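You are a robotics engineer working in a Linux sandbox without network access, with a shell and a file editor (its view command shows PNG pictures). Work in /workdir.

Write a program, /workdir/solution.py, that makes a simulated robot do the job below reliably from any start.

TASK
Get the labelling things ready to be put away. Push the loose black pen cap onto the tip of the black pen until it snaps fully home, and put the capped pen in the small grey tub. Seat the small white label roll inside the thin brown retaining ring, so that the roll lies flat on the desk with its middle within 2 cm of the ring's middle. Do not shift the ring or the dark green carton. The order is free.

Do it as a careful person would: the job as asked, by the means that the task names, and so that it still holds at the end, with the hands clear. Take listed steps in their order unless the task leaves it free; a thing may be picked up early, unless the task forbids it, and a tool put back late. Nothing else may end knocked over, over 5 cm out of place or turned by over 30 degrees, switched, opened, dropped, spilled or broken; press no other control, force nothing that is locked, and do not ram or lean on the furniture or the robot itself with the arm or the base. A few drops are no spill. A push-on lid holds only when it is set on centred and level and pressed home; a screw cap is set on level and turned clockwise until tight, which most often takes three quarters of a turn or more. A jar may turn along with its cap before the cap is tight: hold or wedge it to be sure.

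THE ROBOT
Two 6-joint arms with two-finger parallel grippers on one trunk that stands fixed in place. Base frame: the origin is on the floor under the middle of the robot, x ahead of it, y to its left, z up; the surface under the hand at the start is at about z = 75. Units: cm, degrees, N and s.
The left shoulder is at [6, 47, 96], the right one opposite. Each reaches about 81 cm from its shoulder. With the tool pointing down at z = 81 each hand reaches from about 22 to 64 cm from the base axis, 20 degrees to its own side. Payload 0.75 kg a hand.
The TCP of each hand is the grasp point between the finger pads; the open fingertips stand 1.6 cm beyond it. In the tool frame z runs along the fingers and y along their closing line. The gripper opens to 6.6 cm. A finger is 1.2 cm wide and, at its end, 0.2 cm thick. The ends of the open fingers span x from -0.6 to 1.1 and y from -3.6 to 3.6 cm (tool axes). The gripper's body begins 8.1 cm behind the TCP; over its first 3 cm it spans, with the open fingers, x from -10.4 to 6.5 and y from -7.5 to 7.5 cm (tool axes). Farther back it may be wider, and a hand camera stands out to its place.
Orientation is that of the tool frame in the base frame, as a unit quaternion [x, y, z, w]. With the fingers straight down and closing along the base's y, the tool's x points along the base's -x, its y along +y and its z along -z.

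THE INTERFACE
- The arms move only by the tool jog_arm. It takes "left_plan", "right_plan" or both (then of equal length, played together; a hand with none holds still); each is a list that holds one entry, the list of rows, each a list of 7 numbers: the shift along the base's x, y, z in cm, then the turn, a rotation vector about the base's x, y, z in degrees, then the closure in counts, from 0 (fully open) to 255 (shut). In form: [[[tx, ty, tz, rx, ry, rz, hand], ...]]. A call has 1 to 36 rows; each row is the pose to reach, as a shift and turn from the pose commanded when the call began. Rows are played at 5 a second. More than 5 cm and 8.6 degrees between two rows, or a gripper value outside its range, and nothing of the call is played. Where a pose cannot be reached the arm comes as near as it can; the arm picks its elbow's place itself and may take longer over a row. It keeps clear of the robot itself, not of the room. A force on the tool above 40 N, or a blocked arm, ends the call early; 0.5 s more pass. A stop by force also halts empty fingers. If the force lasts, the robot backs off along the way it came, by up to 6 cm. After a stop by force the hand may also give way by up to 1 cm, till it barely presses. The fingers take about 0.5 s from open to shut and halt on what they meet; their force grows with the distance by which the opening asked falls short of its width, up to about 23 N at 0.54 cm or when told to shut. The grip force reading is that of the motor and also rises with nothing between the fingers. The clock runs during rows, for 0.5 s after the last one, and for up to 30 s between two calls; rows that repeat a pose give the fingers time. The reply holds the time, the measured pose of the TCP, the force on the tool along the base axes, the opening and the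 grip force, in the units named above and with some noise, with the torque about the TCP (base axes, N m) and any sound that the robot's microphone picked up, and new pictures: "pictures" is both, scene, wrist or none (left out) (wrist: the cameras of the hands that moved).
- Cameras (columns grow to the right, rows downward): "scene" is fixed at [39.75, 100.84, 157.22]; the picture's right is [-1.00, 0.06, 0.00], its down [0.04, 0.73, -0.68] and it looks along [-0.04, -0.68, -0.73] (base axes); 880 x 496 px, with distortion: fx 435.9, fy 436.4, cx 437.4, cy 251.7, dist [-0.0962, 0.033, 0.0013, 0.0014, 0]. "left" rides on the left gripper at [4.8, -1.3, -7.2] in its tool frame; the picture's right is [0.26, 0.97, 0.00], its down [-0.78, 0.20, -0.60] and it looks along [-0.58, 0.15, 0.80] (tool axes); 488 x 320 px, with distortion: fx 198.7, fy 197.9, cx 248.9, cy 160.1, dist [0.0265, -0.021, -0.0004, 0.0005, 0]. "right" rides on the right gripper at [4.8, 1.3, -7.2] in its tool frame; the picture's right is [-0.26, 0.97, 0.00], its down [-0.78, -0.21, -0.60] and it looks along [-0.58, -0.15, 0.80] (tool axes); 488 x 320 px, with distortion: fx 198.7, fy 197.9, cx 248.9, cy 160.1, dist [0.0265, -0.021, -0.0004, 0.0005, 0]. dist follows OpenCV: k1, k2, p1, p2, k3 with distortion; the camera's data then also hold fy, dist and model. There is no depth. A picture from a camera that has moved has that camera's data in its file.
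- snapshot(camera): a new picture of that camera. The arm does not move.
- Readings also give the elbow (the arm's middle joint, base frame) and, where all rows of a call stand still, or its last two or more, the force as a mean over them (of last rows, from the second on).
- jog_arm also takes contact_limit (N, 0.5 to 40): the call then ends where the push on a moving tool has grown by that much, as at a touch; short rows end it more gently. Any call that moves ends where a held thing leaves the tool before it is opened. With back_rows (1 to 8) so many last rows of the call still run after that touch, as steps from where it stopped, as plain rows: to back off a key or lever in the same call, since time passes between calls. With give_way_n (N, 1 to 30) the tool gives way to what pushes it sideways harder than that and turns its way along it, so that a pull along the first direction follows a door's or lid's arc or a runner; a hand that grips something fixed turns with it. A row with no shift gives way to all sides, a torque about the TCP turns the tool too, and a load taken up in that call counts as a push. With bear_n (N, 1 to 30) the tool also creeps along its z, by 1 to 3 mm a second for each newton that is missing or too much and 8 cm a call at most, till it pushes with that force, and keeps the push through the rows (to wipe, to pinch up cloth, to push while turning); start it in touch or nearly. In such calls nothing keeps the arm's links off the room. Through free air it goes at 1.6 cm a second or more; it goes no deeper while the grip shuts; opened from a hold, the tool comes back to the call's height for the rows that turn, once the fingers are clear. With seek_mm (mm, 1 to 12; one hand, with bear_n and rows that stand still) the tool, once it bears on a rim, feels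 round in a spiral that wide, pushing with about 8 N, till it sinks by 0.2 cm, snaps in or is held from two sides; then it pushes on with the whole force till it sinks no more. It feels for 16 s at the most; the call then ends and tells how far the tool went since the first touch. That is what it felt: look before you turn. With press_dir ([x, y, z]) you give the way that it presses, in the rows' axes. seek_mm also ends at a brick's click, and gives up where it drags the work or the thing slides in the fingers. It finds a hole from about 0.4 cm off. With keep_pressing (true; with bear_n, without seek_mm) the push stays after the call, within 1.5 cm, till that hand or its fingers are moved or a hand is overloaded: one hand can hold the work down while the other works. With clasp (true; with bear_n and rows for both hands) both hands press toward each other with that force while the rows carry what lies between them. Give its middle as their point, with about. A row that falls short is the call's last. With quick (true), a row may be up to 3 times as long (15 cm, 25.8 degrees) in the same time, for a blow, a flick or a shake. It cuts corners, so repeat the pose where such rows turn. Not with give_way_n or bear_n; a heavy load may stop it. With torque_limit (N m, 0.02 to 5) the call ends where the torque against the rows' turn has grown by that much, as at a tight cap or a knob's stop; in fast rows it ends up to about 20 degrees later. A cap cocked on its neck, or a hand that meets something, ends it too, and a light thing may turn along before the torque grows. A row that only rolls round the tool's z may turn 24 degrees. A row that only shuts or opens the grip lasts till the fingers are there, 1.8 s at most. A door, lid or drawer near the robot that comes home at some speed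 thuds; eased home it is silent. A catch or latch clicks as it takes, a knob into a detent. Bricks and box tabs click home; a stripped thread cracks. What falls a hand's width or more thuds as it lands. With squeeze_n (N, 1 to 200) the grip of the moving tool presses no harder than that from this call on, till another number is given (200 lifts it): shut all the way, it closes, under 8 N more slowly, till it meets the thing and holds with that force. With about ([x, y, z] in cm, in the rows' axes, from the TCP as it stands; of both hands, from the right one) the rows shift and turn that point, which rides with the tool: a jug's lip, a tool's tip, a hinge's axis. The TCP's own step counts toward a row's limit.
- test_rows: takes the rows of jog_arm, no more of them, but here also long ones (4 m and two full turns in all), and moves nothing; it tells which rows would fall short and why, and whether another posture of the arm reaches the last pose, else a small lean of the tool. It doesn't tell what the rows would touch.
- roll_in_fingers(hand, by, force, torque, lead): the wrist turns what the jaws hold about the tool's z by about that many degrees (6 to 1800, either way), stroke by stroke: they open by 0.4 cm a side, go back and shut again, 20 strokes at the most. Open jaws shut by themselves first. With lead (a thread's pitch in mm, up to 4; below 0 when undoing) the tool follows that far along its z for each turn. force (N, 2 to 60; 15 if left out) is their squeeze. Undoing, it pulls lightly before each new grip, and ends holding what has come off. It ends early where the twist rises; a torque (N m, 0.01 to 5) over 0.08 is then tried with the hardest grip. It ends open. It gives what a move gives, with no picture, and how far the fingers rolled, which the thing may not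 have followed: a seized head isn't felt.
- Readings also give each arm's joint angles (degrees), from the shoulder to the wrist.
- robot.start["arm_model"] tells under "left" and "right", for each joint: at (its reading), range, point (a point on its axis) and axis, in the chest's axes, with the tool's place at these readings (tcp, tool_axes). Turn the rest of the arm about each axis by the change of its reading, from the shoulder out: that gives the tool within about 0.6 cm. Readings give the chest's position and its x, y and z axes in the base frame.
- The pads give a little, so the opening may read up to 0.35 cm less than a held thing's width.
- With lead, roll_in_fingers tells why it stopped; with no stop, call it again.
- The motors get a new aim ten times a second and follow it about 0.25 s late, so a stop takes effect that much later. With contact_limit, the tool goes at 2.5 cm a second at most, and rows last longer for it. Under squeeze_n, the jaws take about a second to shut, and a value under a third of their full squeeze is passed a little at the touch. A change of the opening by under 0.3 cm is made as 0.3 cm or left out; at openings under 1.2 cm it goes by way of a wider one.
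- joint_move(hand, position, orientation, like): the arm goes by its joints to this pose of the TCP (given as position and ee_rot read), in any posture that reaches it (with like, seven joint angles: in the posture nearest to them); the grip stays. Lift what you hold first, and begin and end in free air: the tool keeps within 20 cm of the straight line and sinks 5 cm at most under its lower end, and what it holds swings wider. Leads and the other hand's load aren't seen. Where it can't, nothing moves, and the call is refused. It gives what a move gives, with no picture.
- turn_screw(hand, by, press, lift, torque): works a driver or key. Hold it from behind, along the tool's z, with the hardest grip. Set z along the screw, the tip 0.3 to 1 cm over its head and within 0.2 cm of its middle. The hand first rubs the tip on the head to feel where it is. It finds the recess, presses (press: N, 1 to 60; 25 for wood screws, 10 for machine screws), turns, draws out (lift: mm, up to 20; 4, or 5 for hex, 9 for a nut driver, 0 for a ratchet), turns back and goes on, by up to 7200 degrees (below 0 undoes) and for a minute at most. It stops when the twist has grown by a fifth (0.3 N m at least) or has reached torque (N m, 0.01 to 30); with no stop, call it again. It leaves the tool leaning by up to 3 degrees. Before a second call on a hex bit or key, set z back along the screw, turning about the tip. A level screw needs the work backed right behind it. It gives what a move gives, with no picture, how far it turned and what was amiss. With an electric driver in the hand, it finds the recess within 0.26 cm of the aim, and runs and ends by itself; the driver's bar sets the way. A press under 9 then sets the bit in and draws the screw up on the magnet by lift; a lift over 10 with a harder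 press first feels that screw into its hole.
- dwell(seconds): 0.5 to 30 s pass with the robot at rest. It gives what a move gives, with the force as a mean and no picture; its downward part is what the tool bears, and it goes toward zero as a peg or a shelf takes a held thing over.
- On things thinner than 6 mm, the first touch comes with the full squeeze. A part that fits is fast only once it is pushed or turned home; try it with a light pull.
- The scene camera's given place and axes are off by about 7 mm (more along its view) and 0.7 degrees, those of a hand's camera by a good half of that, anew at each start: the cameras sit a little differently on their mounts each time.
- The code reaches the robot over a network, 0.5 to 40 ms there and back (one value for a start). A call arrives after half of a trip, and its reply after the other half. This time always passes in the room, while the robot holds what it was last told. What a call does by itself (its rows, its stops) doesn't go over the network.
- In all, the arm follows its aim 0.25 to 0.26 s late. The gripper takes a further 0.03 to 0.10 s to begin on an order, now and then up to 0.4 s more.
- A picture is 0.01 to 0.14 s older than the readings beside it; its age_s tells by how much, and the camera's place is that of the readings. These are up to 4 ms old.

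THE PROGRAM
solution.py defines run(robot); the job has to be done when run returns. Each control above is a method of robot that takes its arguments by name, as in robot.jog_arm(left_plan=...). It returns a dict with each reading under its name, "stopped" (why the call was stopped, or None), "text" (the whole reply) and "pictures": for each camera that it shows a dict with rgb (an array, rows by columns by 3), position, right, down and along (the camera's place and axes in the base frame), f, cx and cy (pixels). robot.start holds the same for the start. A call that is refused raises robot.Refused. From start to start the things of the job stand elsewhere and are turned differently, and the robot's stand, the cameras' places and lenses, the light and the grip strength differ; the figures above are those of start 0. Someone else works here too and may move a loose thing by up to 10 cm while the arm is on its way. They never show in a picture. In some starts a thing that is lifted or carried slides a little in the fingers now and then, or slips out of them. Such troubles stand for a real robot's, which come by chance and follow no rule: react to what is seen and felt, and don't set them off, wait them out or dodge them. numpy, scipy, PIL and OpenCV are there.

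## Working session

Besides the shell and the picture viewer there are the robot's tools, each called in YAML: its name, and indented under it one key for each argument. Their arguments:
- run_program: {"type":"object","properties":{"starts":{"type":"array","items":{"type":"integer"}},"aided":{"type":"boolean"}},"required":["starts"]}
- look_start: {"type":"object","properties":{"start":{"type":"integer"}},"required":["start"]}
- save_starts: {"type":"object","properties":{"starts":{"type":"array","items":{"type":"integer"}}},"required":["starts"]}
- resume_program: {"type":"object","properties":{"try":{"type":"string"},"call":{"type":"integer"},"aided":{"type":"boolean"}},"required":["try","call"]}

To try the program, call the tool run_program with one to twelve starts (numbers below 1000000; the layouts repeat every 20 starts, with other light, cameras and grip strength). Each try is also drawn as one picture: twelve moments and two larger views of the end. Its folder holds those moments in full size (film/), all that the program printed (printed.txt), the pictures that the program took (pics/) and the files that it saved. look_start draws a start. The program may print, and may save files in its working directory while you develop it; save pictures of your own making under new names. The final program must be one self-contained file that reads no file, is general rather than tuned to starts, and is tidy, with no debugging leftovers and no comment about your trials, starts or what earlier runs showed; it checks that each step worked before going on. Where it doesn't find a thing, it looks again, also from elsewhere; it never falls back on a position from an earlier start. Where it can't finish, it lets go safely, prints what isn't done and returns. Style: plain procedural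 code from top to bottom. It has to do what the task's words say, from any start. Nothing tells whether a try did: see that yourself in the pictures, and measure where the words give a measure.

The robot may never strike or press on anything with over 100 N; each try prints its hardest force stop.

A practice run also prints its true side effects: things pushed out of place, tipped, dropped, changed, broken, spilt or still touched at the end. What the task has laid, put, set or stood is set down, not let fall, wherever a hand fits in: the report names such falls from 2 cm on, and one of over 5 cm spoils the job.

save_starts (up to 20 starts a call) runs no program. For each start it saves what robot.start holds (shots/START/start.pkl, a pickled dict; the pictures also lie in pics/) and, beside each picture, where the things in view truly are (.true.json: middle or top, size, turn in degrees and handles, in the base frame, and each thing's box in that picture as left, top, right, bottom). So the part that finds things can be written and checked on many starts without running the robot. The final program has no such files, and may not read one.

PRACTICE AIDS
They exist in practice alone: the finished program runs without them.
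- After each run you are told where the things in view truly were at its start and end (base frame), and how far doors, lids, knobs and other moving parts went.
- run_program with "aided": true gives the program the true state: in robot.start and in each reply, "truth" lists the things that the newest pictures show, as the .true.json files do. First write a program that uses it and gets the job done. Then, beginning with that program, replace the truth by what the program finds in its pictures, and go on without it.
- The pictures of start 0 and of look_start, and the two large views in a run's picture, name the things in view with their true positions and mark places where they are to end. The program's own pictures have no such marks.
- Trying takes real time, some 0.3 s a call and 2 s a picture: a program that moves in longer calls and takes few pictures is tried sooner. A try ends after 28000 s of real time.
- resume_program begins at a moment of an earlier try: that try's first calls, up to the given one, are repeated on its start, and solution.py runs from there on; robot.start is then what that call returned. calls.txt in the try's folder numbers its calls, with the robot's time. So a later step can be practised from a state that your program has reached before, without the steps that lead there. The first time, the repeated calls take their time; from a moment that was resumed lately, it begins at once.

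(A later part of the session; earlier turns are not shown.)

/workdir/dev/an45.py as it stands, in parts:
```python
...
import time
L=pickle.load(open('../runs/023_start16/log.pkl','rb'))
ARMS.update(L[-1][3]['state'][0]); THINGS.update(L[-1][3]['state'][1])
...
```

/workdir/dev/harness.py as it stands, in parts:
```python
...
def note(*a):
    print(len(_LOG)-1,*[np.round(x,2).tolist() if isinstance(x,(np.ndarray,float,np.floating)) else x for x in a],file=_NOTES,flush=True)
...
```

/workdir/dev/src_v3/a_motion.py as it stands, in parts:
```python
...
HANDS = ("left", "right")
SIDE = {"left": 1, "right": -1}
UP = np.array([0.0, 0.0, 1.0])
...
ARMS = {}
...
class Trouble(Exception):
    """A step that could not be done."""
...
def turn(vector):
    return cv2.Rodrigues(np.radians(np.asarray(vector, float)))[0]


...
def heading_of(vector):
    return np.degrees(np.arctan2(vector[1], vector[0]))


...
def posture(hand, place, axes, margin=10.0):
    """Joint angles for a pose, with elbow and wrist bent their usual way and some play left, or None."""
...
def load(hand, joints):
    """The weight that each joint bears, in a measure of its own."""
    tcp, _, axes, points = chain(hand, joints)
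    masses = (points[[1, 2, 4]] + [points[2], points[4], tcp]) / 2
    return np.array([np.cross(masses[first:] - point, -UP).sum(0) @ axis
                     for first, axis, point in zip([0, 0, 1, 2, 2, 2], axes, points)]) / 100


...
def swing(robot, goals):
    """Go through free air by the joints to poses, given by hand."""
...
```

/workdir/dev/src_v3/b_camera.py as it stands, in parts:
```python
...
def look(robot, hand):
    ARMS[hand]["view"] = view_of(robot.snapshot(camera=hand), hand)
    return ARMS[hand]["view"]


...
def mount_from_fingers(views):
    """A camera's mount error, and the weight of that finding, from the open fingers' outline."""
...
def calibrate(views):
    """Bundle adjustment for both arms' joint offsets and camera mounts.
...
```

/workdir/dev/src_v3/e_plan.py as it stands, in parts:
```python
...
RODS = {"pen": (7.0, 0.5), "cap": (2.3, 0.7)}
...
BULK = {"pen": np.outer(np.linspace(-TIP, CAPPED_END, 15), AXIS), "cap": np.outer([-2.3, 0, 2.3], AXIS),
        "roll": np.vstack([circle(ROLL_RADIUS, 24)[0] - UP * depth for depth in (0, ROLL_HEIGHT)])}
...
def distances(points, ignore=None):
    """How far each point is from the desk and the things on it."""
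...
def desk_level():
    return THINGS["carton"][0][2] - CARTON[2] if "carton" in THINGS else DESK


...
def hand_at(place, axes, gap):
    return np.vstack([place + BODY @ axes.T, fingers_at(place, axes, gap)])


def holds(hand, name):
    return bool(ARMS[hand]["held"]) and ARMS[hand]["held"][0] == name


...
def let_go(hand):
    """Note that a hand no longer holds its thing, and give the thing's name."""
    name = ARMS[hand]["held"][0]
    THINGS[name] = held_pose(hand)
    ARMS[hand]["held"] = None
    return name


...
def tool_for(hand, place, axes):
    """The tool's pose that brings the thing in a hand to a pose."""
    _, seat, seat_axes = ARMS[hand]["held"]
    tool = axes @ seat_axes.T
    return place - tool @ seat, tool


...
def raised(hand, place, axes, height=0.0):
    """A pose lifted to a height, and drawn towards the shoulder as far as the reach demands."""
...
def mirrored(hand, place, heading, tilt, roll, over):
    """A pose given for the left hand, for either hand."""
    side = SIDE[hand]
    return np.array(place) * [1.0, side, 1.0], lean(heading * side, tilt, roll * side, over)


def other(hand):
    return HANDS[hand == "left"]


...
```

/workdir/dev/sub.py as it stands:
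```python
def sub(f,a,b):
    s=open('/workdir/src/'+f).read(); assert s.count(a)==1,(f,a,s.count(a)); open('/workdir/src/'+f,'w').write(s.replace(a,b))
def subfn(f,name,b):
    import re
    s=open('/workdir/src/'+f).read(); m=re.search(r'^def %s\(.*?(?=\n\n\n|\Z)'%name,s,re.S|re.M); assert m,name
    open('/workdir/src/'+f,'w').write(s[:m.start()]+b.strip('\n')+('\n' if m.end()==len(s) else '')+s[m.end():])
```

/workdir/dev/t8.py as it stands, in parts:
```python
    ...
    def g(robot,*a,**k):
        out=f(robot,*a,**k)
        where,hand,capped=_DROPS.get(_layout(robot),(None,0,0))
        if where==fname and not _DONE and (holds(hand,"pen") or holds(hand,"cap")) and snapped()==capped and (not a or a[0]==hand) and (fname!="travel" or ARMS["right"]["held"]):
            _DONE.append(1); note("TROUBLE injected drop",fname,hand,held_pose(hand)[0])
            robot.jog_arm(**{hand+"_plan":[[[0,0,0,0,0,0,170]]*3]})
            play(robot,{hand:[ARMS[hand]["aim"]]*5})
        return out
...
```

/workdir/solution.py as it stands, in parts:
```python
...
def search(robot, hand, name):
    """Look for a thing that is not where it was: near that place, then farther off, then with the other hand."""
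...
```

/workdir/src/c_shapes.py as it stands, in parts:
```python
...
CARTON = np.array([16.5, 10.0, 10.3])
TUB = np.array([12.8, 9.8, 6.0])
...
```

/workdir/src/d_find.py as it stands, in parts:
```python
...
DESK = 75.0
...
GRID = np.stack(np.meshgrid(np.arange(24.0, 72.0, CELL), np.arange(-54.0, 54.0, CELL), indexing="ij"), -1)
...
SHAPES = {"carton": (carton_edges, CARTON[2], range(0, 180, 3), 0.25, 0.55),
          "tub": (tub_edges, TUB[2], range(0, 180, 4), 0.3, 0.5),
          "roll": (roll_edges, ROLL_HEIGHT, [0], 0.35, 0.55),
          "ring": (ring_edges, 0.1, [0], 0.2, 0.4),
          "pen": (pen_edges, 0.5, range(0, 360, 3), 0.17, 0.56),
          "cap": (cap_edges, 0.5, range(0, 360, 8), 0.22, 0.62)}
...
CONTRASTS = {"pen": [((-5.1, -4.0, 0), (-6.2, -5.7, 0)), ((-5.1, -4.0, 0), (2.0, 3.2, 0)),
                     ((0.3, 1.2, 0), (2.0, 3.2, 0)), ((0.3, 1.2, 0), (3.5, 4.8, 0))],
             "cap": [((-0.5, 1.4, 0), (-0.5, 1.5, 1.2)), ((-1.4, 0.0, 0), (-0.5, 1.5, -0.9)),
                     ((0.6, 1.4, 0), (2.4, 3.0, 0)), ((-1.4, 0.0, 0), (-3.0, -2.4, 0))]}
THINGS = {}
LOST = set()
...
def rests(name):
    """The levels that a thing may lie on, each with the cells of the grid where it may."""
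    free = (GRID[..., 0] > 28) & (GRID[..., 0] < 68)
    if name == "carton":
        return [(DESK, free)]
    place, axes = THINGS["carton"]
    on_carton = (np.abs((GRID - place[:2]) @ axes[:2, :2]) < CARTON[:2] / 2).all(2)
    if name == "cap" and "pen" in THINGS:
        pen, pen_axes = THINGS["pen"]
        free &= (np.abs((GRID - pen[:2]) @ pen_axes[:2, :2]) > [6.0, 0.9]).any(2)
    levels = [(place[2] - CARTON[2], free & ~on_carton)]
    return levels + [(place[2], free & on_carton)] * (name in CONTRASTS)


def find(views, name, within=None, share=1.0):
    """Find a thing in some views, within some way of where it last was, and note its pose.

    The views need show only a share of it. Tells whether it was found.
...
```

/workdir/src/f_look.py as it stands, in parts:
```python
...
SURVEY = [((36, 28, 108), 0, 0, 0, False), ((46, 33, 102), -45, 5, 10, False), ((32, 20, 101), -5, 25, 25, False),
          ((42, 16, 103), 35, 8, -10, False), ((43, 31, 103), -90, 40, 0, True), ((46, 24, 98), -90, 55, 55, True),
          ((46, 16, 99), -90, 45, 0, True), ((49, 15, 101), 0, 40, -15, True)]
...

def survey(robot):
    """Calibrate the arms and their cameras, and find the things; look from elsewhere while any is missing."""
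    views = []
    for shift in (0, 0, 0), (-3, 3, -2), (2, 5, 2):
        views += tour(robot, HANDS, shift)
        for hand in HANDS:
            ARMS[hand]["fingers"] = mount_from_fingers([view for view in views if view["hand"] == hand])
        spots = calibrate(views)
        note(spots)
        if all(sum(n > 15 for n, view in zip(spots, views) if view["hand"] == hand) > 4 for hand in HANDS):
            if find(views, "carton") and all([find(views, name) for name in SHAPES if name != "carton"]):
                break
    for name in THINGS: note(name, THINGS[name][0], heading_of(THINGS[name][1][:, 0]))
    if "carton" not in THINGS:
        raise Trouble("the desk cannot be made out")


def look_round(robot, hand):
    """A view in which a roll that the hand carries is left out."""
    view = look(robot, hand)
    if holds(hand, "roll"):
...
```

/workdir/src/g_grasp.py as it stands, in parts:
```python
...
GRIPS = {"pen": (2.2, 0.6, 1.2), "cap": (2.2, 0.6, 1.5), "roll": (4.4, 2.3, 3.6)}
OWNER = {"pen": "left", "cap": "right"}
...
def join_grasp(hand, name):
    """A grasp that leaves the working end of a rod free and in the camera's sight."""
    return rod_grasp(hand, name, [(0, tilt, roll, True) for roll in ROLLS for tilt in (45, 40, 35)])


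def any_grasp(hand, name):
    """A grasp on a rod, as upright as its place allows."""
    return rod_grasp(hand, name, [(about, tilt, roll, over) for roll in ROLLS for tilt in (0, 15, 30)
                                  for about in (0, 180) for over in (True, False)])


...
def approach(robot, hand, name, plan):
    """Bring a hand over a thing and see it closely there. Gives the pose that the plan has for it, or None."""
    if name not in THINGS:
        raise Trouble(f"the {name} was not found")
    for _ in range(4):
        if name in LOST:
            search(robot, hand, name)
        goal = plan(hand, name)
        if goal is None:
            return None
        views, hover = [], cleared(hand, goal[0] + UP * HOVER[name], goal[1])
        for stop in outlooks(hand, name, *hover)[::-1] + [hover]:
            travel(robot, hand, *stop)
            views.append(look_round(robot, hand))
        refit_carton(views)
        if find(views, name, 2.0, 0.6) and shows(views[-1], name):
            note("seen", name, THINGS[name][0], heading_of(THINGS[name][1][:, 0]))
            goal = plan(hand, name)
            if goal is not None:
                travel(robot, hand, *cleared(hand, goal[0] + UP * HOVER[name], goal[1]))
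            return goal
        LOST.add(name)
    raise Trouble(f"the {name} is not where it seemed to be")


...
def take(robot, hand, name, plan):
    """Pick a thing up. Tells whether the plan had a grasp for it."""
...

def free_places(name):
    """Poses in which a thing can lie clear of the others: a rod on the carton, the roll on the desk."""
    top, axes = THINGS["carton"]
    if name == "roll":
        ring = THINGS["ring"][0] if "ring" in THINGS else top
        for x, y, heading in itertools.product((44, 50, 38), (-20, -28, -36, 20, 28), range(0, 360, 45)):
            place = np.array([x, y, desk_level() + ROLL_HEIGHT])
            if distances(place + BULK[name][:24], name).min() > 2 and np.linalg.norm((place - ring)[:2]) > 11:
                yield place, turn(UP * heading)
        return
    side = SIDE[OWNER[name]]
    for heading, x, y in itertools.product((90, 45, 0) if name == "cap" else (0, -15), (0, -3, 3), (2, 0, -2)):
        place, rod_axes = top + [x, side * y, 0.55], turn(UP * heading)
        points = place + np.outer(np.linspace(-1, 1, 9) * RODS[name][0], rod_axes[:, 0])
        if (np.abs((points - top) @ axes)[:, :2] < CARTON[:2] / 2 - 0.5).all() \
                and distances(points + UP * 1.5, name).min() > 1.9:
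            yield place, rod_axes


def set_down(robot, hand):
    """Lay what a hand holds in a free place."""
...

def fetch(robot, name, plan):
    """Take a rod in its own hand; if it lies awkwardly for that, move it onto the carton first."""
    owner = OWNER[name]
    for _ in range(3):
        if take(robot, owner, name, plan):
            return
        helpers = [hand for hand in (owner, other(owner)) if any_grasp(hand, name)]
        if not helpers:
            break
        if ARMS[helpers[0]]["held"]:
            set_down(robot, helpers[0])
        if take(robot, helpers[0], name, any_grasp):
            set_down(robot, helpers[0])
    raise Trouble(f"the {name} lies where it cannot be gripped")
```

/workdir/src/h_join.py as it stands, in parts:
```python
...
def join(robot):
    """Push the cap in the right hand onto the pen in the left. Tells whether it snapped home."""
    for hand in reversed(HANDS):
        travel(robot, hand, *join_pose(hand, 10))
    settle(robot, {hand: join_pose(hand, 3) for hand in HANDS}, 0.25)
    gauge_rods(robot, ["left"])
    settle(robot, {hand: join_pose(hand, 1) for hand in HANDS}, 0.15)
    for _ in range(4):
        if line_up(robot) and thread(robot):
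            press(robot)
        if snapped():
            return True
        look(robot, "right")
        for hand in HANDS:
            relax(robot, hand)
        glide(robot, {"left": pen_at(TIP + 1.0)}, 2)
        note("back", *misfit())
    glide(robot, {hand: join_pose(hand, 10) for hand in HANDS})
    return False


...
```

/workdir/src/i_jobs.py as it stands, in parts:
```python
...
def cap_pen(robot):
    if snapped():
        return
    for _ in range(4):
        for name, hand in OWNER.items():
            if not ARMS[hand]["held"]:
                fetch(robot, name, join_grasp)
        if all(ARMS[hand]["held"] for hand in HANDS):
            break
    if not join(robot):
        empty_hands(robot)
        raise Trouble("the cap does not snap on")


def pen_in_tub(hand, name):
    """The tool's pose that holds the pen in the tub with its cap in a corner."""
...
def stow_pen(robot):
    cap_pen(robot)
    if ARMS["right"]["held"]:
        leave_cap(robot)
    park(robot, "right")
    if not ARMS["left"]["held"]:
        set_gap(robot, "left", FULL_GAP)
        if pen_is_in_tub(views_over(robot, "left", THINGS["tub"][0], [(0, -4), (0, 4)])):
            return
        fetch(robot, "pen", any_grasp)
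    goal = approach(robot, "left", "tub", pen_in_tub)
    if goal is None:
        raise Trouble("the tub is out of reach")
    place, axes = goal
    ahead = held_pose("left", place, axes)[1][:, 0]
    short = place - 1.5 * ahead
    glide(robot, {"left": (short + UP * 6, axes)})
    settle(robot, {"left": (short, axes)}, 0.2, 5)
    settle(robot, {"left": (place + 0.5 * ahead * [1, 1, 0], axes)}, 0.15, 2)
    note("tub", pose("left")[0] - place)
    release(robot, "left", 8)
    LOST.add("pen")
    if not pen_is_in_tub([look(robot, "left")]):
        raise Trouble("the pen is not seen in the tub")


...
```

View /workdir/runs/025_start8/film.png

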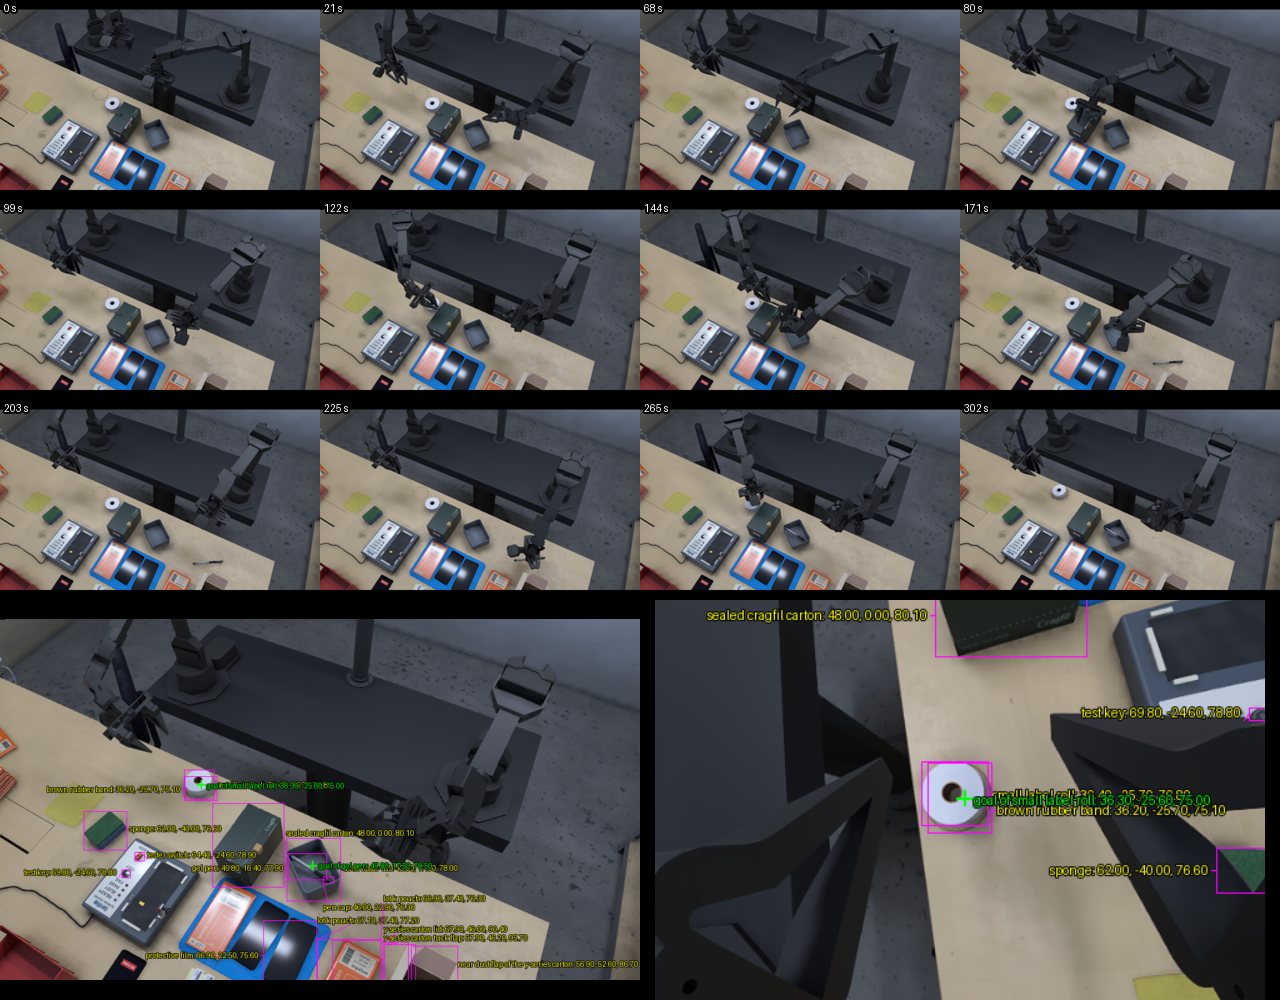

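```bash
cd /workdir/dev; python3 - <<'E'
from sub import *
subfn('g_grasp.py','free_places','''
def free_places(name):
    """Poses in which a thing can lie clear of the others; for a rod, the handy ones on the carton come first."""
    top = THINGS["carton"][0]
    spots = [np.r_[top[:2] + [x, y], desk_level()] for x in (-4, 1, -9) for y in (-20, 20, -28, 28)]
    if name in RODS:
        spots = [top + [x, SIDE[OWNER[name]] * y, 0] for x in (0, -3, 3) for y in (2, 0, -2)] + spots
    handy = 45 if name == "cap" else -15
    for about, spot in itertools.product(sorted(range(-180, 180, 30), key=abs), spots):
        place, axes = spot + UP * (SHAPES[name][1] + 0.05), turn(UP * (handy + about))
        points = place * [1, 1, 0] + BULK[name] @ axes.T * [1, 1, 0] + UP * (spot[2] + 2.0)
        if distances(points, name).min() > 1.9 and np.linalg.norm((points - THINGS["ring"][0])[:, :2], axis=1).min() > 6.5:
            yield place, axes
''')
subfn('g_grasp.py','fetch','''
def fetch(robot, name, plan):
    """Take a rod in its own hand; if it lies awkwardly for that, lay it down anew first. Tells whether it is held."""
    owner = OWNER[name]
    for _ in range(3):
        if take(robot, owner, name, plan):
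            return True
        helpers = [hand for hand in (owner, other(owner)) if any_grasp(hand, name)]
        if not helpers:
            break
        if ARMS[helpers[0]]["held"]:
            set_down(robot, helpers[0])
        if take(robot, helpers[0], name, any_grasp):
            set_down(robot, helpers[0])
    return False
''')
sub('g_grasp.py','''    if name not in THINGS:
        raise Trouble(f"the {name} was not found")
''','')
sub('i_jobs.py','''    for _ in range(4):
        for name, hand in OWNER.items():
            if not ARMS[hand]["held"]:
                fetch(robot, name, join_grasp)
        if all(ARMS[hand]["held"] for hand in HANDS):
            break
''','''    for name in ("pen", "cap", "pen"):
        if not holds(OWNER[name], name):
            fetch(robot, name, join_grasp)
    if not (holds("left", "pen") and holds("right", "cap")):
        raise Trouble("the pen or the cap lies where it cannot be gripped")
''')
sub('i_jobs.py','''        fetch(robot, "pen", any_grasp)
    goal = approach(robot, "left", "tub", pen_in_tub)
    if goal is None:
        raise Trouble("the tub is out of reach")
''','''        if not fetch(robot, "pen", any_grasp):
            raise Trouble("the pen lies where it cannot be gripped")
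    goal = approach(robot, "left", "tub", pen_in_tub)
    if goal is None:
        set_down(robot, "left")
        raise Trouble("the tub cannot be reached with this grip")
''')
subfn('f_look.py','survey','''
def survey(robot):
    """Calibrate the arms and their cameras, and find the things; look from elsewhere while any is missing."""
    views = []
    for shift in (0, 0, 0), (-3, 3, -2), (2, 5, 2):
        fresh = tour(robot, shift)
        views += fresh
        for hand in HANDS:
            ARMS[hand]["fingers"] = mount_from_fingers([view for view in views if view["hand"] == hand])
        spots = calibrate(views)
        note(spots)
        if all(sum(n > 15 for n, view in zip(spots, views) if view["hand"] == hand) > 4 for hand in HANDS):
            if find(fresh, "carton") and all([find(fresh, name) for name in SHAPES if name != "carton"]):
                break
    for name in THINGS: note(name, THINGS[name][0], heading_of(THINGS[name][1][:, 0]))
    if "carton" not in THINGS:
        raise Trouble("the desk cannot be made out")
    for name in set(SHAPES) - set(THINGS):
        miss(name, THINGS["carton"][0])
''')
subfn('f_look.py','tour','''
def tour(robot, shift):
    """Views of the whole desk with both hands."""
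    views = []
    for place, *how in SURVEY:
        swing(robot, {hand: raised(hand, *mirrored(hand, np.add(place, shift), *how)) for hand in HANDS})
        views += [look(robot, hand) for hand in HANDS]
    return views
''')
subfn('e_plan.py','lose','''
def miss(name, place):
    """Note that a thing must be sought, beginning under a place."""
    THINGS[name] = np.r_[place[:2], DESK], np.eye(3)
    LOST.add(name)


def lose(hand):
    """Note that a hand's thing has fallen, and give the thing's name."""
    name = let_go(hand)
    miss(name, THINGS[name][0])
    return name
''')
sub('d_find.py','''    levels = [(place[2] - CARTON[2], free & ~on_carton)]
    return levels + [(place[2], free & on_carton)] * (name in CONTRASTS)''','''    levels = [(place[2] - CARTON[2], free & ~on_carton)]
    if name in CONTRASTS:
        levels.append((place[2], free & on_carton))
    if name == "pen" and "tub" in THINGS:
        rim, rim_axes = THINGS["tub"]
        levels.append((rim[2], (np.abs((GRID - rim[:2]) @ rim_axes[:2, :2]) < TUB[:2] / 2).all(2)))
    return levels''')
E
cat > an46.py <<'E'
from crop import *
L=pickle.load(open('../runs/025_start5/log.pkl','rb'))
ARMS.update(L[-1][3]['state'][0]); THINGS.update(L[-1][3]['state'][1])
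def first(hand):
    name=ARMS[hand]['held'][0]; n=0
    for place,axes in free_places(name):
        tcp,tool=tool_for(hand,place,axes); points=hand_at(tcp,tool,GRIPS[name][0]); n+=1
        if posture(hand,tcp,tool) is not None and distances(points+UP*0.3).min()>0: note(name,n,place,heading_of(axes[:,0])); return place,axes
p=first('left'); ARMS['left']['held']=None; THINGS['pen']=p; g=any_grasp('left','pen'); ARMS['left']['held']='pen',(p[0]-g[0])@g[1],g[1].T@p[1]; THINGS.pop('pen'); print(pen_in_tub('left','tub'))
for run in sorted(glob.glob('../runs/02[34]*')):
    L=pickle.load(open(run+'/log.pkl','rb')); print(run)
    for key,hands in ('gauge_rods',HANDS),('look_round',['right']):
        e=[l for l in L if key in l[3]['stack'] and l[3]['state'][0]['right']['held']]
        if e:
            THINGS.clear(); ARMS.update(e[0][3]['state'][0]); THINGS.update(e[0][3]['state'][1])
            for h in hands:
                p=first(h); name=ARMS[h]['held'][0]; ARMS[h]['held']=None; THINGS[name]=p
            if key=='gauge_rods': print([join_grasp(OWNER[n],n) is not None for n in OWNER])
E
python3 an46.py | grep -v ^grasp | paste -s -d' ' | sed 's#../runs/#\n#g'
```

```text
pen 49 [48.87, 28.22, 75.39] -75.0 (array([40.25, 20.2 , 79.78]), array([[ 0.25,  0.9 , -0.36],        [ 0.88, -0.37, -0.31],        [-0.41, -0.24, -0.88]])) 
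023_start10 pen 1 [53.84, -2.65, 85.51] -15.0 cap 2 [49.84, -24.65, 75.21] 45.0 [True, True] roll 1 [49.89, -25.01, 78.27] -15.0 
023_start11 pen 1 [52.97, 1.74, 85.53] -15.0 cap 8 [52.97, -2.26, 85.53] 15.0 [True, True] roll 1 [49.05, -20.19, 78.41] -15.0 
023_start13 pen 1 [47.96, 2.93, 85.62] -15.0 cap 9 [47.96, -1.07, 85.62] 15.0 [True, True] roll 1 [44.13, -19.04, 78.46] -15.0 
023_start15 pen 1 [47.71, -2.54, 86.01] -15.0 cap 6 [47.71, -6.54, 86.01] 15.0 [True, True] roll 1 [43.73, -32.84, 78.94] -15.0 
023_start16 
023_start9 pen 1 [47.83, 2.04, 85.75] -15.0 cap 8 [47.83, -1.96, 85.75] 15.0 [True, True] roll 1 [43.95, -20.08, 78.52] -15.0 
024_start16 pen 1 [52.66, 2.42, 85.71] -15.0 cap 9 [52.66, -1.58, 85.71] 15.0 [True, True] roll 1 [48.75, -19.6, 78.56] -15.0 
024_start17 pen 1 [52.67, 2.58, 86.01] -15.0 cap 9 [52.67, -1.42, 86.01] 15.0 [True, True] roll 1 [48.67, -19.42, 78.81] -15.0 
024_start19 pen 1 [52.9, 6.88, 85.62] -15.0 cap 7 [52.9, 2.88, 85.62] 15.0 [True, True] roll 1 [48.9, -15.12, 78.42] -15.0 
024_start6 pen 1 [47.63, 2.28, 85.68] -15.0 cap 6 [47.63, -1.72, 85.68] 15.0 [True, True] roll 1 [48.71, -19.65, 78.59] -15.0
```

```bash
cd /workdir; cat > dev/final.py <<'E'
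"""final.py: the clean build into solution.py"""
import glob,re
s=''.join(open(f).read() for f in sorted(glob.glob('/workdir/src/*.py')))
s=''.join(l for l in s.splitlines(True) if not re.search(r'\bnote\(',l))
compile(s,'s','exec'); open('/workdir/solution.py','w').write(s); print(len(s.splitlines()),'lines; longest',max(map(len,s.splitlines())))
E
cd dev; python3 - <<'E'
from sub import *
sub('h_join.py','''        look(robot, "right")
''','''        note(look(robot, "right") and "failed round")
''')
E
cd ..; python3 dev/final.py; cp solution.py dev/final_v1.py; python3 dev/build.py dev/t8.py
```

```text
1665 lines; longest 129
```

run_program:
  starts: [25,27,32,34,35,39]
  aided: true

```text
start 25: the program ran to its end; ended at 311 s after 205 calls; force stops 0; side effects: none; picture: runs/026_start25/film.png
truly, at the start (base frame, cm): gel pen middle [52.0, 4.2, 85.8], turned -90.0 degrees; desk waste tub middle [40.2, 20.3, 78.0], turned 127.0 degrees; small label roll middle [48.3, -15.9, 76.8], turned -111.0 degrees; bare desk strip top [42.7, 13.0, 75.0], turned -90.0 degrees; pen cap middle [47.7, -3.5, 85.7], turned 0.0 degrees; sealed cragfil carton middle [48.0, 0.0, 80.1], turned -90.0 degrees; brown rubber band middle [36.4, -14.5, 75.1], turned -89.0 degrees; bare phone screen middle [66.2, 13.5, 75.4], turned -93.0 degrees; protective film middle [66.9, 22.4, 75.6], its own corners [[58.4, 25.4, 75.6], [58.9, 18.5, 75.6], [74.6, 19.6, 75.6], [74.1, 26.5, 75.6]], 100% lying open; filmed phone screen middle [66.5, 22.5, 75.4], turned -86.0 degrees; silicone work mat middle [67.5, 13.0, 75.1], turned -89.0 degrees; lot h pouch middle [67.1, 3.2, 75.6]; y-series carton tuck flap middle [67.8, 46.1, 95.7], turned to 18.0 degrees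 (shut 4.0, open 90.0); near dust flap of the y-series carton middle [56.7, 52.5, 86.7], turned to 142.0 degrees (shut 0.0, open 150.0); lot k pouch middle [67.1, 37.3, 77.2]; y-series carton lid middle [67.8, 46.0, 90.4], turned to 100.0 degrees (shut 0.0, open 175.0)
truly, at the end (base frame, cm): gel pen middle [39.7, 19.7, 77.9], turned 169.0 degrees; desk waste tub middle [40.0, 20.8, 78.0], turned 129.0 degrees; small label roll middle [36.1, -13.8, 76.8], turned -96.0 degrees; bare desk strip top [42.7, 13.0, 75.0], turned -90.0 degrees; pen cap middle [41.4, 26.0, 76.4], turned -19.0 degrees; near dust flap of the y-series carton middle [56.7, 52.5, 86.7], turned to 142.0 degrees (shut 0.0, open 150.0); brown rubber band middle [36.0, -13.7, 75.1], turned -93.0 degrees; y-series carton tuck flap middle [67.8, 46.1, 95.7], turned to 18.0 degrees (shut 4.0, open 90.0); tester switch middle [64.4, -24.6, 78.9], turned to -12.0 degrees (shut -12.0, open 12.0); y-series carton lid middle [67.8, 46.0, 90.4], turned to 100.0 degrees (shut 0.0, open 175.0); sponge middle [62.0, -40.0, 76.6]; lot k pouch middle [67.1, 37.3, 77.2]; test key middle [69.8, -24.6, 78.8], slid to -0.0 (shut 0.0, open 0.2); lot k pouch middle [67.0, 37.4, 76.3]; protective film middle [66.9, 22.4, 75.6], its own corners [[58.4, 25.4, 75.6], [58.9, 18.5, 75.6], [74.6, 19.6, 75.6], [74.1, 26.5, 75.6]], 100% lying open; filmed phone screen middle [66.5, 22.5, 75.4], turned -86.0 degrees
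truly, parts that move: y-series carton tuck flap turns from 4 (shut) to 90 (open) degrees: 18 at the start, 18 to 18 on the way, 18 at the end; near dust flap of the y-series carton turns from 0 (shut) to 150 (open) degrees: 142 at the start, 142 to 142 on the way, 142 at the end; y-series carton lid turns from 0 (shut) to 175 (open) degrees: 100 at the start, 100 to 100 on the way, 100 at the end; tester switch turns from -12 (shut) to 12 (open) degrees: -12 at the start, -12 to -12 on the way, -12 at the end; test key slides from 0 (shut) to 2 (open) mm: -0 at the start, -0 to -0 on the way, -0 at the end; contact bar turns from 0 (shut) to 110 (open) degrees: 110 at the start, 110 to 110 on the way, 110 at the end
stow_pen: the pen slipped out of the fingers
seat_roll: the roll slipped out of the fingers
done: cap the pen
done: put the pen in the tub
done: seat the roll in the ring

start 27: the program ran to its end; ended at 432 s after 197 calls; force stops 0; side effects: pen on the floor; pen/cap on the floor; pen/cap was dropped, not set down; picture: runs/026_start27/film.png
truly, at the start (base frame, cm): gel pen middle [52.0, 4.2, 85.8], turned -90.0 degrees; desk waste tub middle [38.8, 30.8, 78.0], turned -85.0 degrees; small label roll middle [43.0, -36.1, 76.8], turned 21.0 degrees; bare desk strip top [42.7, 13.0, 75.0], turned -90.0 degrees; pen cap middle [47.7, -3.5, 85.7], turned 0.0 degrees; brown rubber band middle [45.8, -16.9, 75.1], turned -89.0 degrees; sealed cragfil carton middle [48.0, 0.0, 80.1], turned -90.0 degrees; tester switch middle [64.4, -24.6, 78.9], turned to -12.0 degrees (shut -12.0, open 12.0); test key middle [69.8, -24.6, 78.8], slid to -0.0 (shut 0.0, open 0.2); sponge middle [62.0, -40.0, 76.6]; screen tester middle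 [71.0, -19.0, 77.4], turned -90.0 degrees; contact bar middle [74.2, -6.8, 85.2], turned to 110.0 degrees (shut 0.0, open 110.0); bare phone screen middle [66.2, 13.5, 75.4], turned -93.0 degrees; protective film middle [66.9, 22.5, 75.6], its own corners [[58.4, 25.4, 75.6], [58.9, 18.5, 75.6], [74.6, 19.6, 75.6], [74.1, 26.5, 75.6]], 100% lying open; filmed phone screen middle [66.5, 22.5, 75.4], turned -86.0 degrees; silicone work mat middle [67.5, 13.0, 75.1], turned -89.0 degrees
truly, at the end (base frame, cm): desk waste tub middle [38.8, 30.8, 78.0], turned -85.0 degrees; small label roll middle [45.9, -16.9, 76.8], turned 9.0 degrees; brown rubber band middle [45.8, -16.9, 75.1], turned -89.0 degrees; near dust flap of the y-series carton middle [56.7, 52.5, 86.7], turned to 142.0 degrees (shut 0.0, open 150.0); y-series carton tuck flap middle [67.8, 46.1, 95.7], turned to 18.0 degrees (shut 4.0, open 90.0); tester switch middle [64.4, -24.6, 78.9], turned to -12.0 degrees (shut -12.0, open 12.0); y-series carton lid middle [67.8, 46.0, 90.4], turned to 100.0 degrees (shut 0.0, open 175.0); sponge middle [62.0, -40.0, 76.6]; lot k pouch middle [67.1, 37.4, 77.2]; protective film middle [66.9, 22.5, 75.6], its own corners [[58.4, 25.4, 75.6], [58.9, 18.5, 75.6], [74.6, 19.6, 75.6], [74.1, 26.5, 75.6]], 100% lying open; lot k pouch middle [66.9, 37.4, 76.3]; filmed phone screen middle [66.5, 22.5, 75.4], turned -86.0 degrees; lot k pouch middle [66.7, 37.4, 75.4]; test key middle [69.8, -24.6, 78.8], slid to -0.0 (shut 0.0, open 0.2); sealed cragfil carton middle [48.0, 0.0, 80.1], turned -90.0 degrees; bare phone screen middle [66.2, 13.5, 75.4], turned -93.0 degrees
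truly, parts that move: tester switch turns from -12 (shut) to 12 (open) degrees: -12 at the start, -12 to -12 on the way, -12 at the end; test key slides from 0 (shut) to 2 (open) mm: -0 at the start, -0 to -0 on the way, -0 at the end; contact bar turns from 0 (shut) to 110 (open) degrees: 110 at the start, 110 to 110 on the way, 110 at the end; near dust flap of the y-series carton turns from 0 (shut) to 150 (open) degrees: 142 at the start, 142 to 142 on the way, 142 at the end; y-series carton tuck flap turns from 4 (shut) to 90 (open) degrees: 18 at the start, 18 to 18 on the way, 18 at the end; y-series carton lid turns from 0 (shut) to 175 (open) degrees: 100 at the start, 100 to 100 on the way, 100 at the end
cap_pen: the pen slipped out of the fingers
cap_pen: the cap slipped out of the fingers
cap_pen: the pen cannot be found
cap_pen: the pen cannot be found
cap_pen: the pen cannot be found
NOT DONE: cap the pen
NOT DONE: put the pen in the tub
done: seat the roll in the ring

start 32: the program ran to its end; ended at 277 s after 175 calls; force stops 0; side effects: none; picture: runs/026_start32/film.png
truly, at the start (base frame, cm): gel pen middle [57.0, -0.8, 85.8], turned -90.0 degrees; desk waste tub middle [46.6, 8.9, 78.0], turned 60.0 degrees; small label roll middle [57.9, -31.4, 76.8], turned -64.0 degrees; bare desk strip top [47.7, 8.0, 75.0], turned -90.0 degrees; pen cap middle [52.7, -8.5, 85.7], turned 0.0 degrees; brown rubber band middle [40.7, -26.7, 75.1], turned -89.0 degrees; sealed cragfil carton middle [53.0, -5.0, 80.1], turned -90.0 degrees; near dust flap of the y-series carton middle [61.7, 47.5, 86.7], turned to 142.0 degrees (shut 0.0, open 150.0); tester switch middle [69.4, -29.6, 78.9], turned to -12.0 degrees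 (shut -12.0, open 12.0); ink pad middle [67.0, 62.0, 75.6], turned -90.0 degrees; y-series carton tuck flap middle [72.8, 41.1, 95.7], turned to 18.0 degrees (shut 4.0, open 90.0); test key middle [74.8, -29.6, 78.8], slid to -0.0 (shut 0.0, open 0.2)
truly, at the end (base frame, cm): gel pen middle [45.5, 8.8, 77.9], turned -93.0 degrees; desk waste tub middle [46.6, 8.9, 78.0], turned 60.0 degrees; small label roll middle [40.8, -26.8, 76.8], turned -62.0 degrees; bare desk strip top [47.7, 8.0, 75.0], turned -90.0 degrees; brown rubber band middle [40.7, -26.7, 75.1], turned -89.0 degrees; near dust flap of the y-series carton middle [61.7, 47.5, 86.7], turned to 142.0 degrees (shut 0.0, open 150.0); pen cap middle [51.9, 9.6, 76.2], turned 63.0 degrees; y-series carton tuck flap middle [72.8, 41.1, 95.7], turned to 18.0 degrees (shut 4.0, open 90.0); sealed cragfil carton middle [53.1, -5.4, 80.1], turned -92.0 degrees; y-series carton lid middle [72.8, 41.0, 90.4], turned to 100.0 degrees (shut 0.0, open 175.0); tester switch middle [69.4, -29.6, 78.9], turned to -12.0 degrees (shut -12.0, open 12.0); sponge middle [67.0, -45.0, 76.6]; lot k pouch middle [71.7, 32.3, 75.4]; test key middle [74.8, -29.6, 78.8], slid to -0.0 (shut 0.0, open 0.2); protective film middle [71.9, 17.4, 75.6], its own corners [[63.4, 20.4, 75.6], [63.9, 13.5, 75.6], [79.6, 14.6, 75.6], [79.1, 21.5, 75.6]], 100% lying open; filmed phone screen middle [71.5, 17.5, 75.4], turned -86.0 degrees
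truly, parts that move: near dust flap of the y-series carton turns from 0 (shut) to 150 (open) degrees: 142 at the start, 142 to 142 on the way, 142 at the end; tester switch turns from -12 (shut) to 12 (open) degrees: -12 at the start, -12 to -12 on the way, -12 at the end; y-series carton tuck flap turns from 4 (shut) to 90 (open) degrees: 18 at the start, 18 to 18 on the way, 18 at the end; test key slides from 0 (shut) to 2 (open) mm: -0 at the start, -0 to -0 on the way, -0 at the end; y-series carton lid turns from 0 (shut) to 175 (open) degrees: 100 at the start, 100 to 100 on the way, 100 at the end; contact bar turns from 0 (shut) to 110 (open) degrees: 110 at the start, 110 to 110 on the way, 110 at the end
cap_pen: the pen slipped out of the fingers
done: cap the pen
done: put the pen in the tub
done: seat the roll in the ring

start 34: the program ran to its end; ended at 291 s after 196 calls; force stops 0; side effects: none; picture: runs/026_start34/film.png
truly, at the start (base frame, cm): gel pen middle [52.0, 4.2, 85.8], turned -90.0 degrees; desk waste tub middle [36.0, 16.8, 78.0], turned 42.0 degrees; small label roll middle [38.0, -20.8, 76.8], turned -155.0 degrees; bare desk strip top [42.7, 13.0, 75.0], turned -90.0 degrees; pen cap middle [47.7, -3.5, 85.7], turned 0.0 degrees; sealed cragfil carton middle [48.0, 0.0, 80.1], turned -90.0 degrees; brown rubber band middle [38.4, -33.5, 75.1], turned -89.0 degrees; tester switch middle [64.4, -24.6, 78.9], turned to -12.0 degrees (shut -12.0, open 12.0); bare phone screen middle [66.2, 13.5, 75.4], turned -93.0 degrees
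truly, at the end (base frame, cm): gel pen middle [36.1, 16.2, 77.9], turned 0.0 degrees; desk waste tub middle [36.0, 17.3, 78.0], turned 41.0 degrees; small label roll middle [38.4, -33.7, 76.8], turned -155.0 degrees; bare desk strip top [42.7, 13.0, 75.0], turned -90.0 degrees; brown rubber band middle [38.4, -33.5, 75.1], turned -89.0 degrees; near dust flap of the y-series carton middle [56.7, 52.5, 86.7], turned to 142.0 degrees (shut 0.0, open 150.0); y-series carton tuck flap middle [67.8, 46.1, 95.7], turned to 18.0 degrees (shut 4.0, open 90.0); tester switch middle [64.4, -24.6, 78.9], turned to -12.0 degrees (shut -12.0, open 12.0); y-series carton lid middle [67.8, 46.0, 90.4], turned to 100.0 degrees (shut 0.0, open 175.0); sponge middle [62.0, -40.0, 76.6]; lot k pouch middle [67.1, 37.4, 77.2]; test key middle [69.8, -24.6, 78.8], slid to -0.0 (shut 0.0, open 0.2); lot k pouch middle [66.9, 37.4, 76.3]; protective film middle [66.9, 22.5, 75.6], its own corners [[58.4, 25.4, 75.6], [58.9, 18.5, 75.6], [74.6, 19.6, 75.6], [74.1, 26.5, 75.6]], 100% lying open; filmed phone screen middle [66.5, 22.5, 75.4], turned -86.0 degrees; sealed cragfil carton middle [48.0, 0.0, 80.1], turned -90.0 degrees
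truly, parts that move: tester switch turns from -12 (shut) to 12 (open) degrees: -12 at the start, -12 to -12 on the way, -12 at the end; near dust flap of the y-series carton turns from 0 (shut) to 150 (open) degrees: 142 at the start, 142 to 142 on the way, 142 at the end; y-series carton tuck flap turns from 4 (shut) to 90 (open) degrees: 18 at the start, 18 to 18 on the way, 18 at the end; y-series carton lid turns from 0 (shut) to 175 (open) degrees: 100 at the start, 100 to 100 on the way, 100 at the end; test key slides from 0 (shut) to 2 (open) mm: -0 at the start, -0 to -0 on the way, -0 at the end; contact bar turns from 0 (shut) to 110 (open) degrees: 110 at the start, 110 to 110 on the way, 110 at the end
stow_pen: the pen slipped out of the fingers
done: cap the pen
done: put the pen in the tub
done: seat the roll in the ring

start 35: the program ran to its end; ended at 287 s after 191 calls; force stops 0; side effects: none; picture: runs/026_start35/film.png
truly, at the start (base frame, cm): gel pen middle [52.0, -0.8, 85.8], turned -90.0 degrees; desk waste tub middle [42.0, 9.3, 78.0], turned -159.0 degrees; small label roll middle [50.0, -28.0, 76.8], turned -90.0 degrees; bare desk strip top [42.7, 8.0, 75.0], turned -90.0 degrees; pen cap middle [47.7, -8.5, 85.7], turned 0.0 degrees; near dust flap of the y-series carton middle [56.7, 47.5, 86.7], turned to 142.0 degrees (shut 0.0, open 150.0); brown rubber band middle [34.1, -29.0, 75.1], turned -91.0 degrees; ink pad middle [62.0, 62.0, 75.6], turned -90.0 degrees; sealed cragfil carton middle [48.0, -5.0, 80.1], turned -90.0 degrees; y-series carton tuck flap middle [67.8, 41.1, 95.7], turned to 18.0 degrees (shut 4.0, open 90.0); rubber stamp middle [71.0, 62.0, 78.9], turned -90.0 degrees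; y-series carton lid middle [67.8, 41.0, 90.4], turned to 100.0 degrees (shut 0.0, open 175.0); tuck-top y-series carton middle [68.0, 47.0, 80.1], turned -92.0 degrees
truly, at the end (base frame, cm): gel pen middle [41.8, 8.7, 78.1], turned -6.0 degrees; desk waste tub middle [42.1, 9.7, 78.0], turned -159.0 degrees; small label roll middle [34.2, -28.9, 76.8], turned -86.0 degrees; bare desk strip top [42.7, 8.0, 75.0], turned -90.0 degrees; brown rubber band middle [34.1, -29.0, 75.1], turned -91.0 degrees; near dust flap of the y-series carton middle [56.7, 47.5, 86.7], turned to 142.0 degrees (shut 0.0, open 150.0); pen cap middle [43.6, 14.8, 76.4], turned 164.0 degrees; y-series carton tuck flap middle [67.8, 41.1, 95.7], turned to 18.0 degrees (shut 4.0, open 90.0); y-series carton lid middle [67.8, 41.0, 90.4], turned to 100.0 degrees (shut 0.0, open 175.0); tester switch middle [64.4, -29.6, 78.9], turned to -12.0 degrees (shut -12.0, open 12.0); sealed cragfil carton middle [48.0, -5.0, 80.1], turned -90.0 degrees; sponge middle [62.0, -45.0, 76.6]; lot k pouch middle [67.1, 32.3, 77.2]; lot k pouch middle [67.0, 32.4, 76.3]; test key middle [69.8, -29.6, 78.8], slid to -0.0 (shut 0.0, open 0.2); lot k pouch middle [66.7, 32.3, 75.4]
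truly, parts that move: near dust flap of the y-series carton turns from 0 (shut) to 150 (open) degrees: 142 at the start, 142 to 142 on the way, 142 at the end; y-series carton tuck flap turns from 4 (shut) to 90 (open) degrees: 18 at the start, 18 to 18 on the way, 18 at the end; y-series carton lid turns from 0 (shut) to 175 (open) degrees: 100 at the start, 100 to 100 on the way, 100 at the end; tester switch turns from -12 (shut) to 12 (open) degrees: -12 at the start, -12 to -12 on the way, -12 at the end; test key slides from 0 (shut) to 2 (open) mm: -0 at the start, -0 to -0 on the way, -0 at the end; contact bar turns from 0 (shut) to 110 (open) degrees: 110 at the start, 110 to 110 on the way, 110 at the end
stow_pen: the pen slipped out of the fingers
done: cap the pen
done: put the pen in the tub
done: seat the roll in the ring

start 39: the program ran to its end; ended at 278 s after 189 calls; force stops 0; side effects: none; picture: runs/026_start39/film.png
truly, at the start (base frame, cm): gel pen middle [57.0, 9.2, 85.8], turned -90.0 degrees; desk waste tub middle [46.0, 36.9, 78.0], turned -174.0 degrees; small label roll middle [55.2, -20.6, 76.8], turned -160.0 degrees; bare desk strip top [47.7, 18.0, 75.0], turned -90.0 degrees; brown rubber band middle [43.8, -24.4, 75.1], turned -89.0 degrees; pen cap middle [52.7, 1.5, 85.7], turned 0.0 degrees; sealed cragfil carton middle [53.0, 5.0, 80.1], turned -90.0 degrees; tester switch middle [69.4, -19.6, 78.9], turned to -12.0 degrees (shut -12.0, open 12.0); sponge middle [67.0, -35.0, 76.6]; test key middle [74.8, -19.6, 78.8], slid to -0.0 (shut 0.0, open 0.2); screen tester middle [76.0, -14.0, 77.4], turned -90.0 degrees
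truly, at the end (base frame, cm): gel pen middle [46.5, 36.3, 77.9], turned -115.0 degrees; desk waste tub middle [45.7, 37.1, 78.0], turned -174.0 degrees; small label roll middle [43.8, -24.4, 76.8], turned -160.0 degrees; bare desk strip top [47.7, 18.0, 75.0], turned -90.0 degrees; brown rubber band middle [43.8, -24.4, 75.1], turned -89.0 degrees; pen cap middle [42.1, 41.1, 76.4], turned 47.0 degrees; sealed cragfil carton middle [53.0, 5.0, 80.1], turned -90.0 degrees; sponge middle [67.0, -35.0, 76.6]; tester switch middle [69.4, -19.6, 78.9], turned to -12.0 degrees (shut -12.0, open 12.0); near dust flap of the y-series carton middle [61.7, 57.5, 86.7], turned to 142.0 degrees (shut 0.0, open 150.0); y-series carton tuck flap middle [72.8, 51.1, 95.7], turned to 18.0 degrees (shut 4.0, open 90.0); y-series carton lid middle [72.8, 51.0, 90.4], turned to 100.0 degrees (shut 0.0, open 175.0); protective film middle [71.9, 27.4, 75.6], its own corners [[63.4, 30.4, 75.6], [63.9, 23.5, 75.6], [79.6, 24.6, 75.6], [79.1, 31.5, 75.6]], 100% lying open; filmed phone screen middle [71.5, 27.5, 75.4], turned -86.0 degrees; microfibre cloth middle [64.4, -51.3, 75.1], its own corners [[57.5, -44.8, 75.1], [58.1, -57.6, 75.2], [70.9, -57.6, 75.1], [70.3, -44.8, 75.3]], 100% lying open; lot k pouch middle [72.1, 42.3, 77.2]
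truly, parts that move: tester switch turns from -12 (shut) to 12 (open) degrees: -12 at the start, -12 to -12 on the way, -12 at the end; test key slides from 0 (shut) to 2 (open) mm: -0 at the start, -0 to -0 on the way, -0 at the end; near dust flap of the y-series carton turns from 0 (shut) to 150 (open) degrees: 142 at the start, 142 to 142 on the way, 142 at the end; y-series carton tuck flap turns from 4 (shut) to 90 (open) degrees: 18 at the start, 18 to 18 on the way, 18 at the end; y-series carton lid turns from 0 (shut) to 175 (open) degrees: 100 at the start, 100 to 100 on the way, 100 at the end; contact bar turns from 0 (shut) to 110 (open) degrees: 110 at the start, 110 to 110 on the way, 110 at the end
stow_pen: the pen slipped out of the fingers
done: cap the pen
done: put the pen in the tub
done: seat the roll in the ring
```

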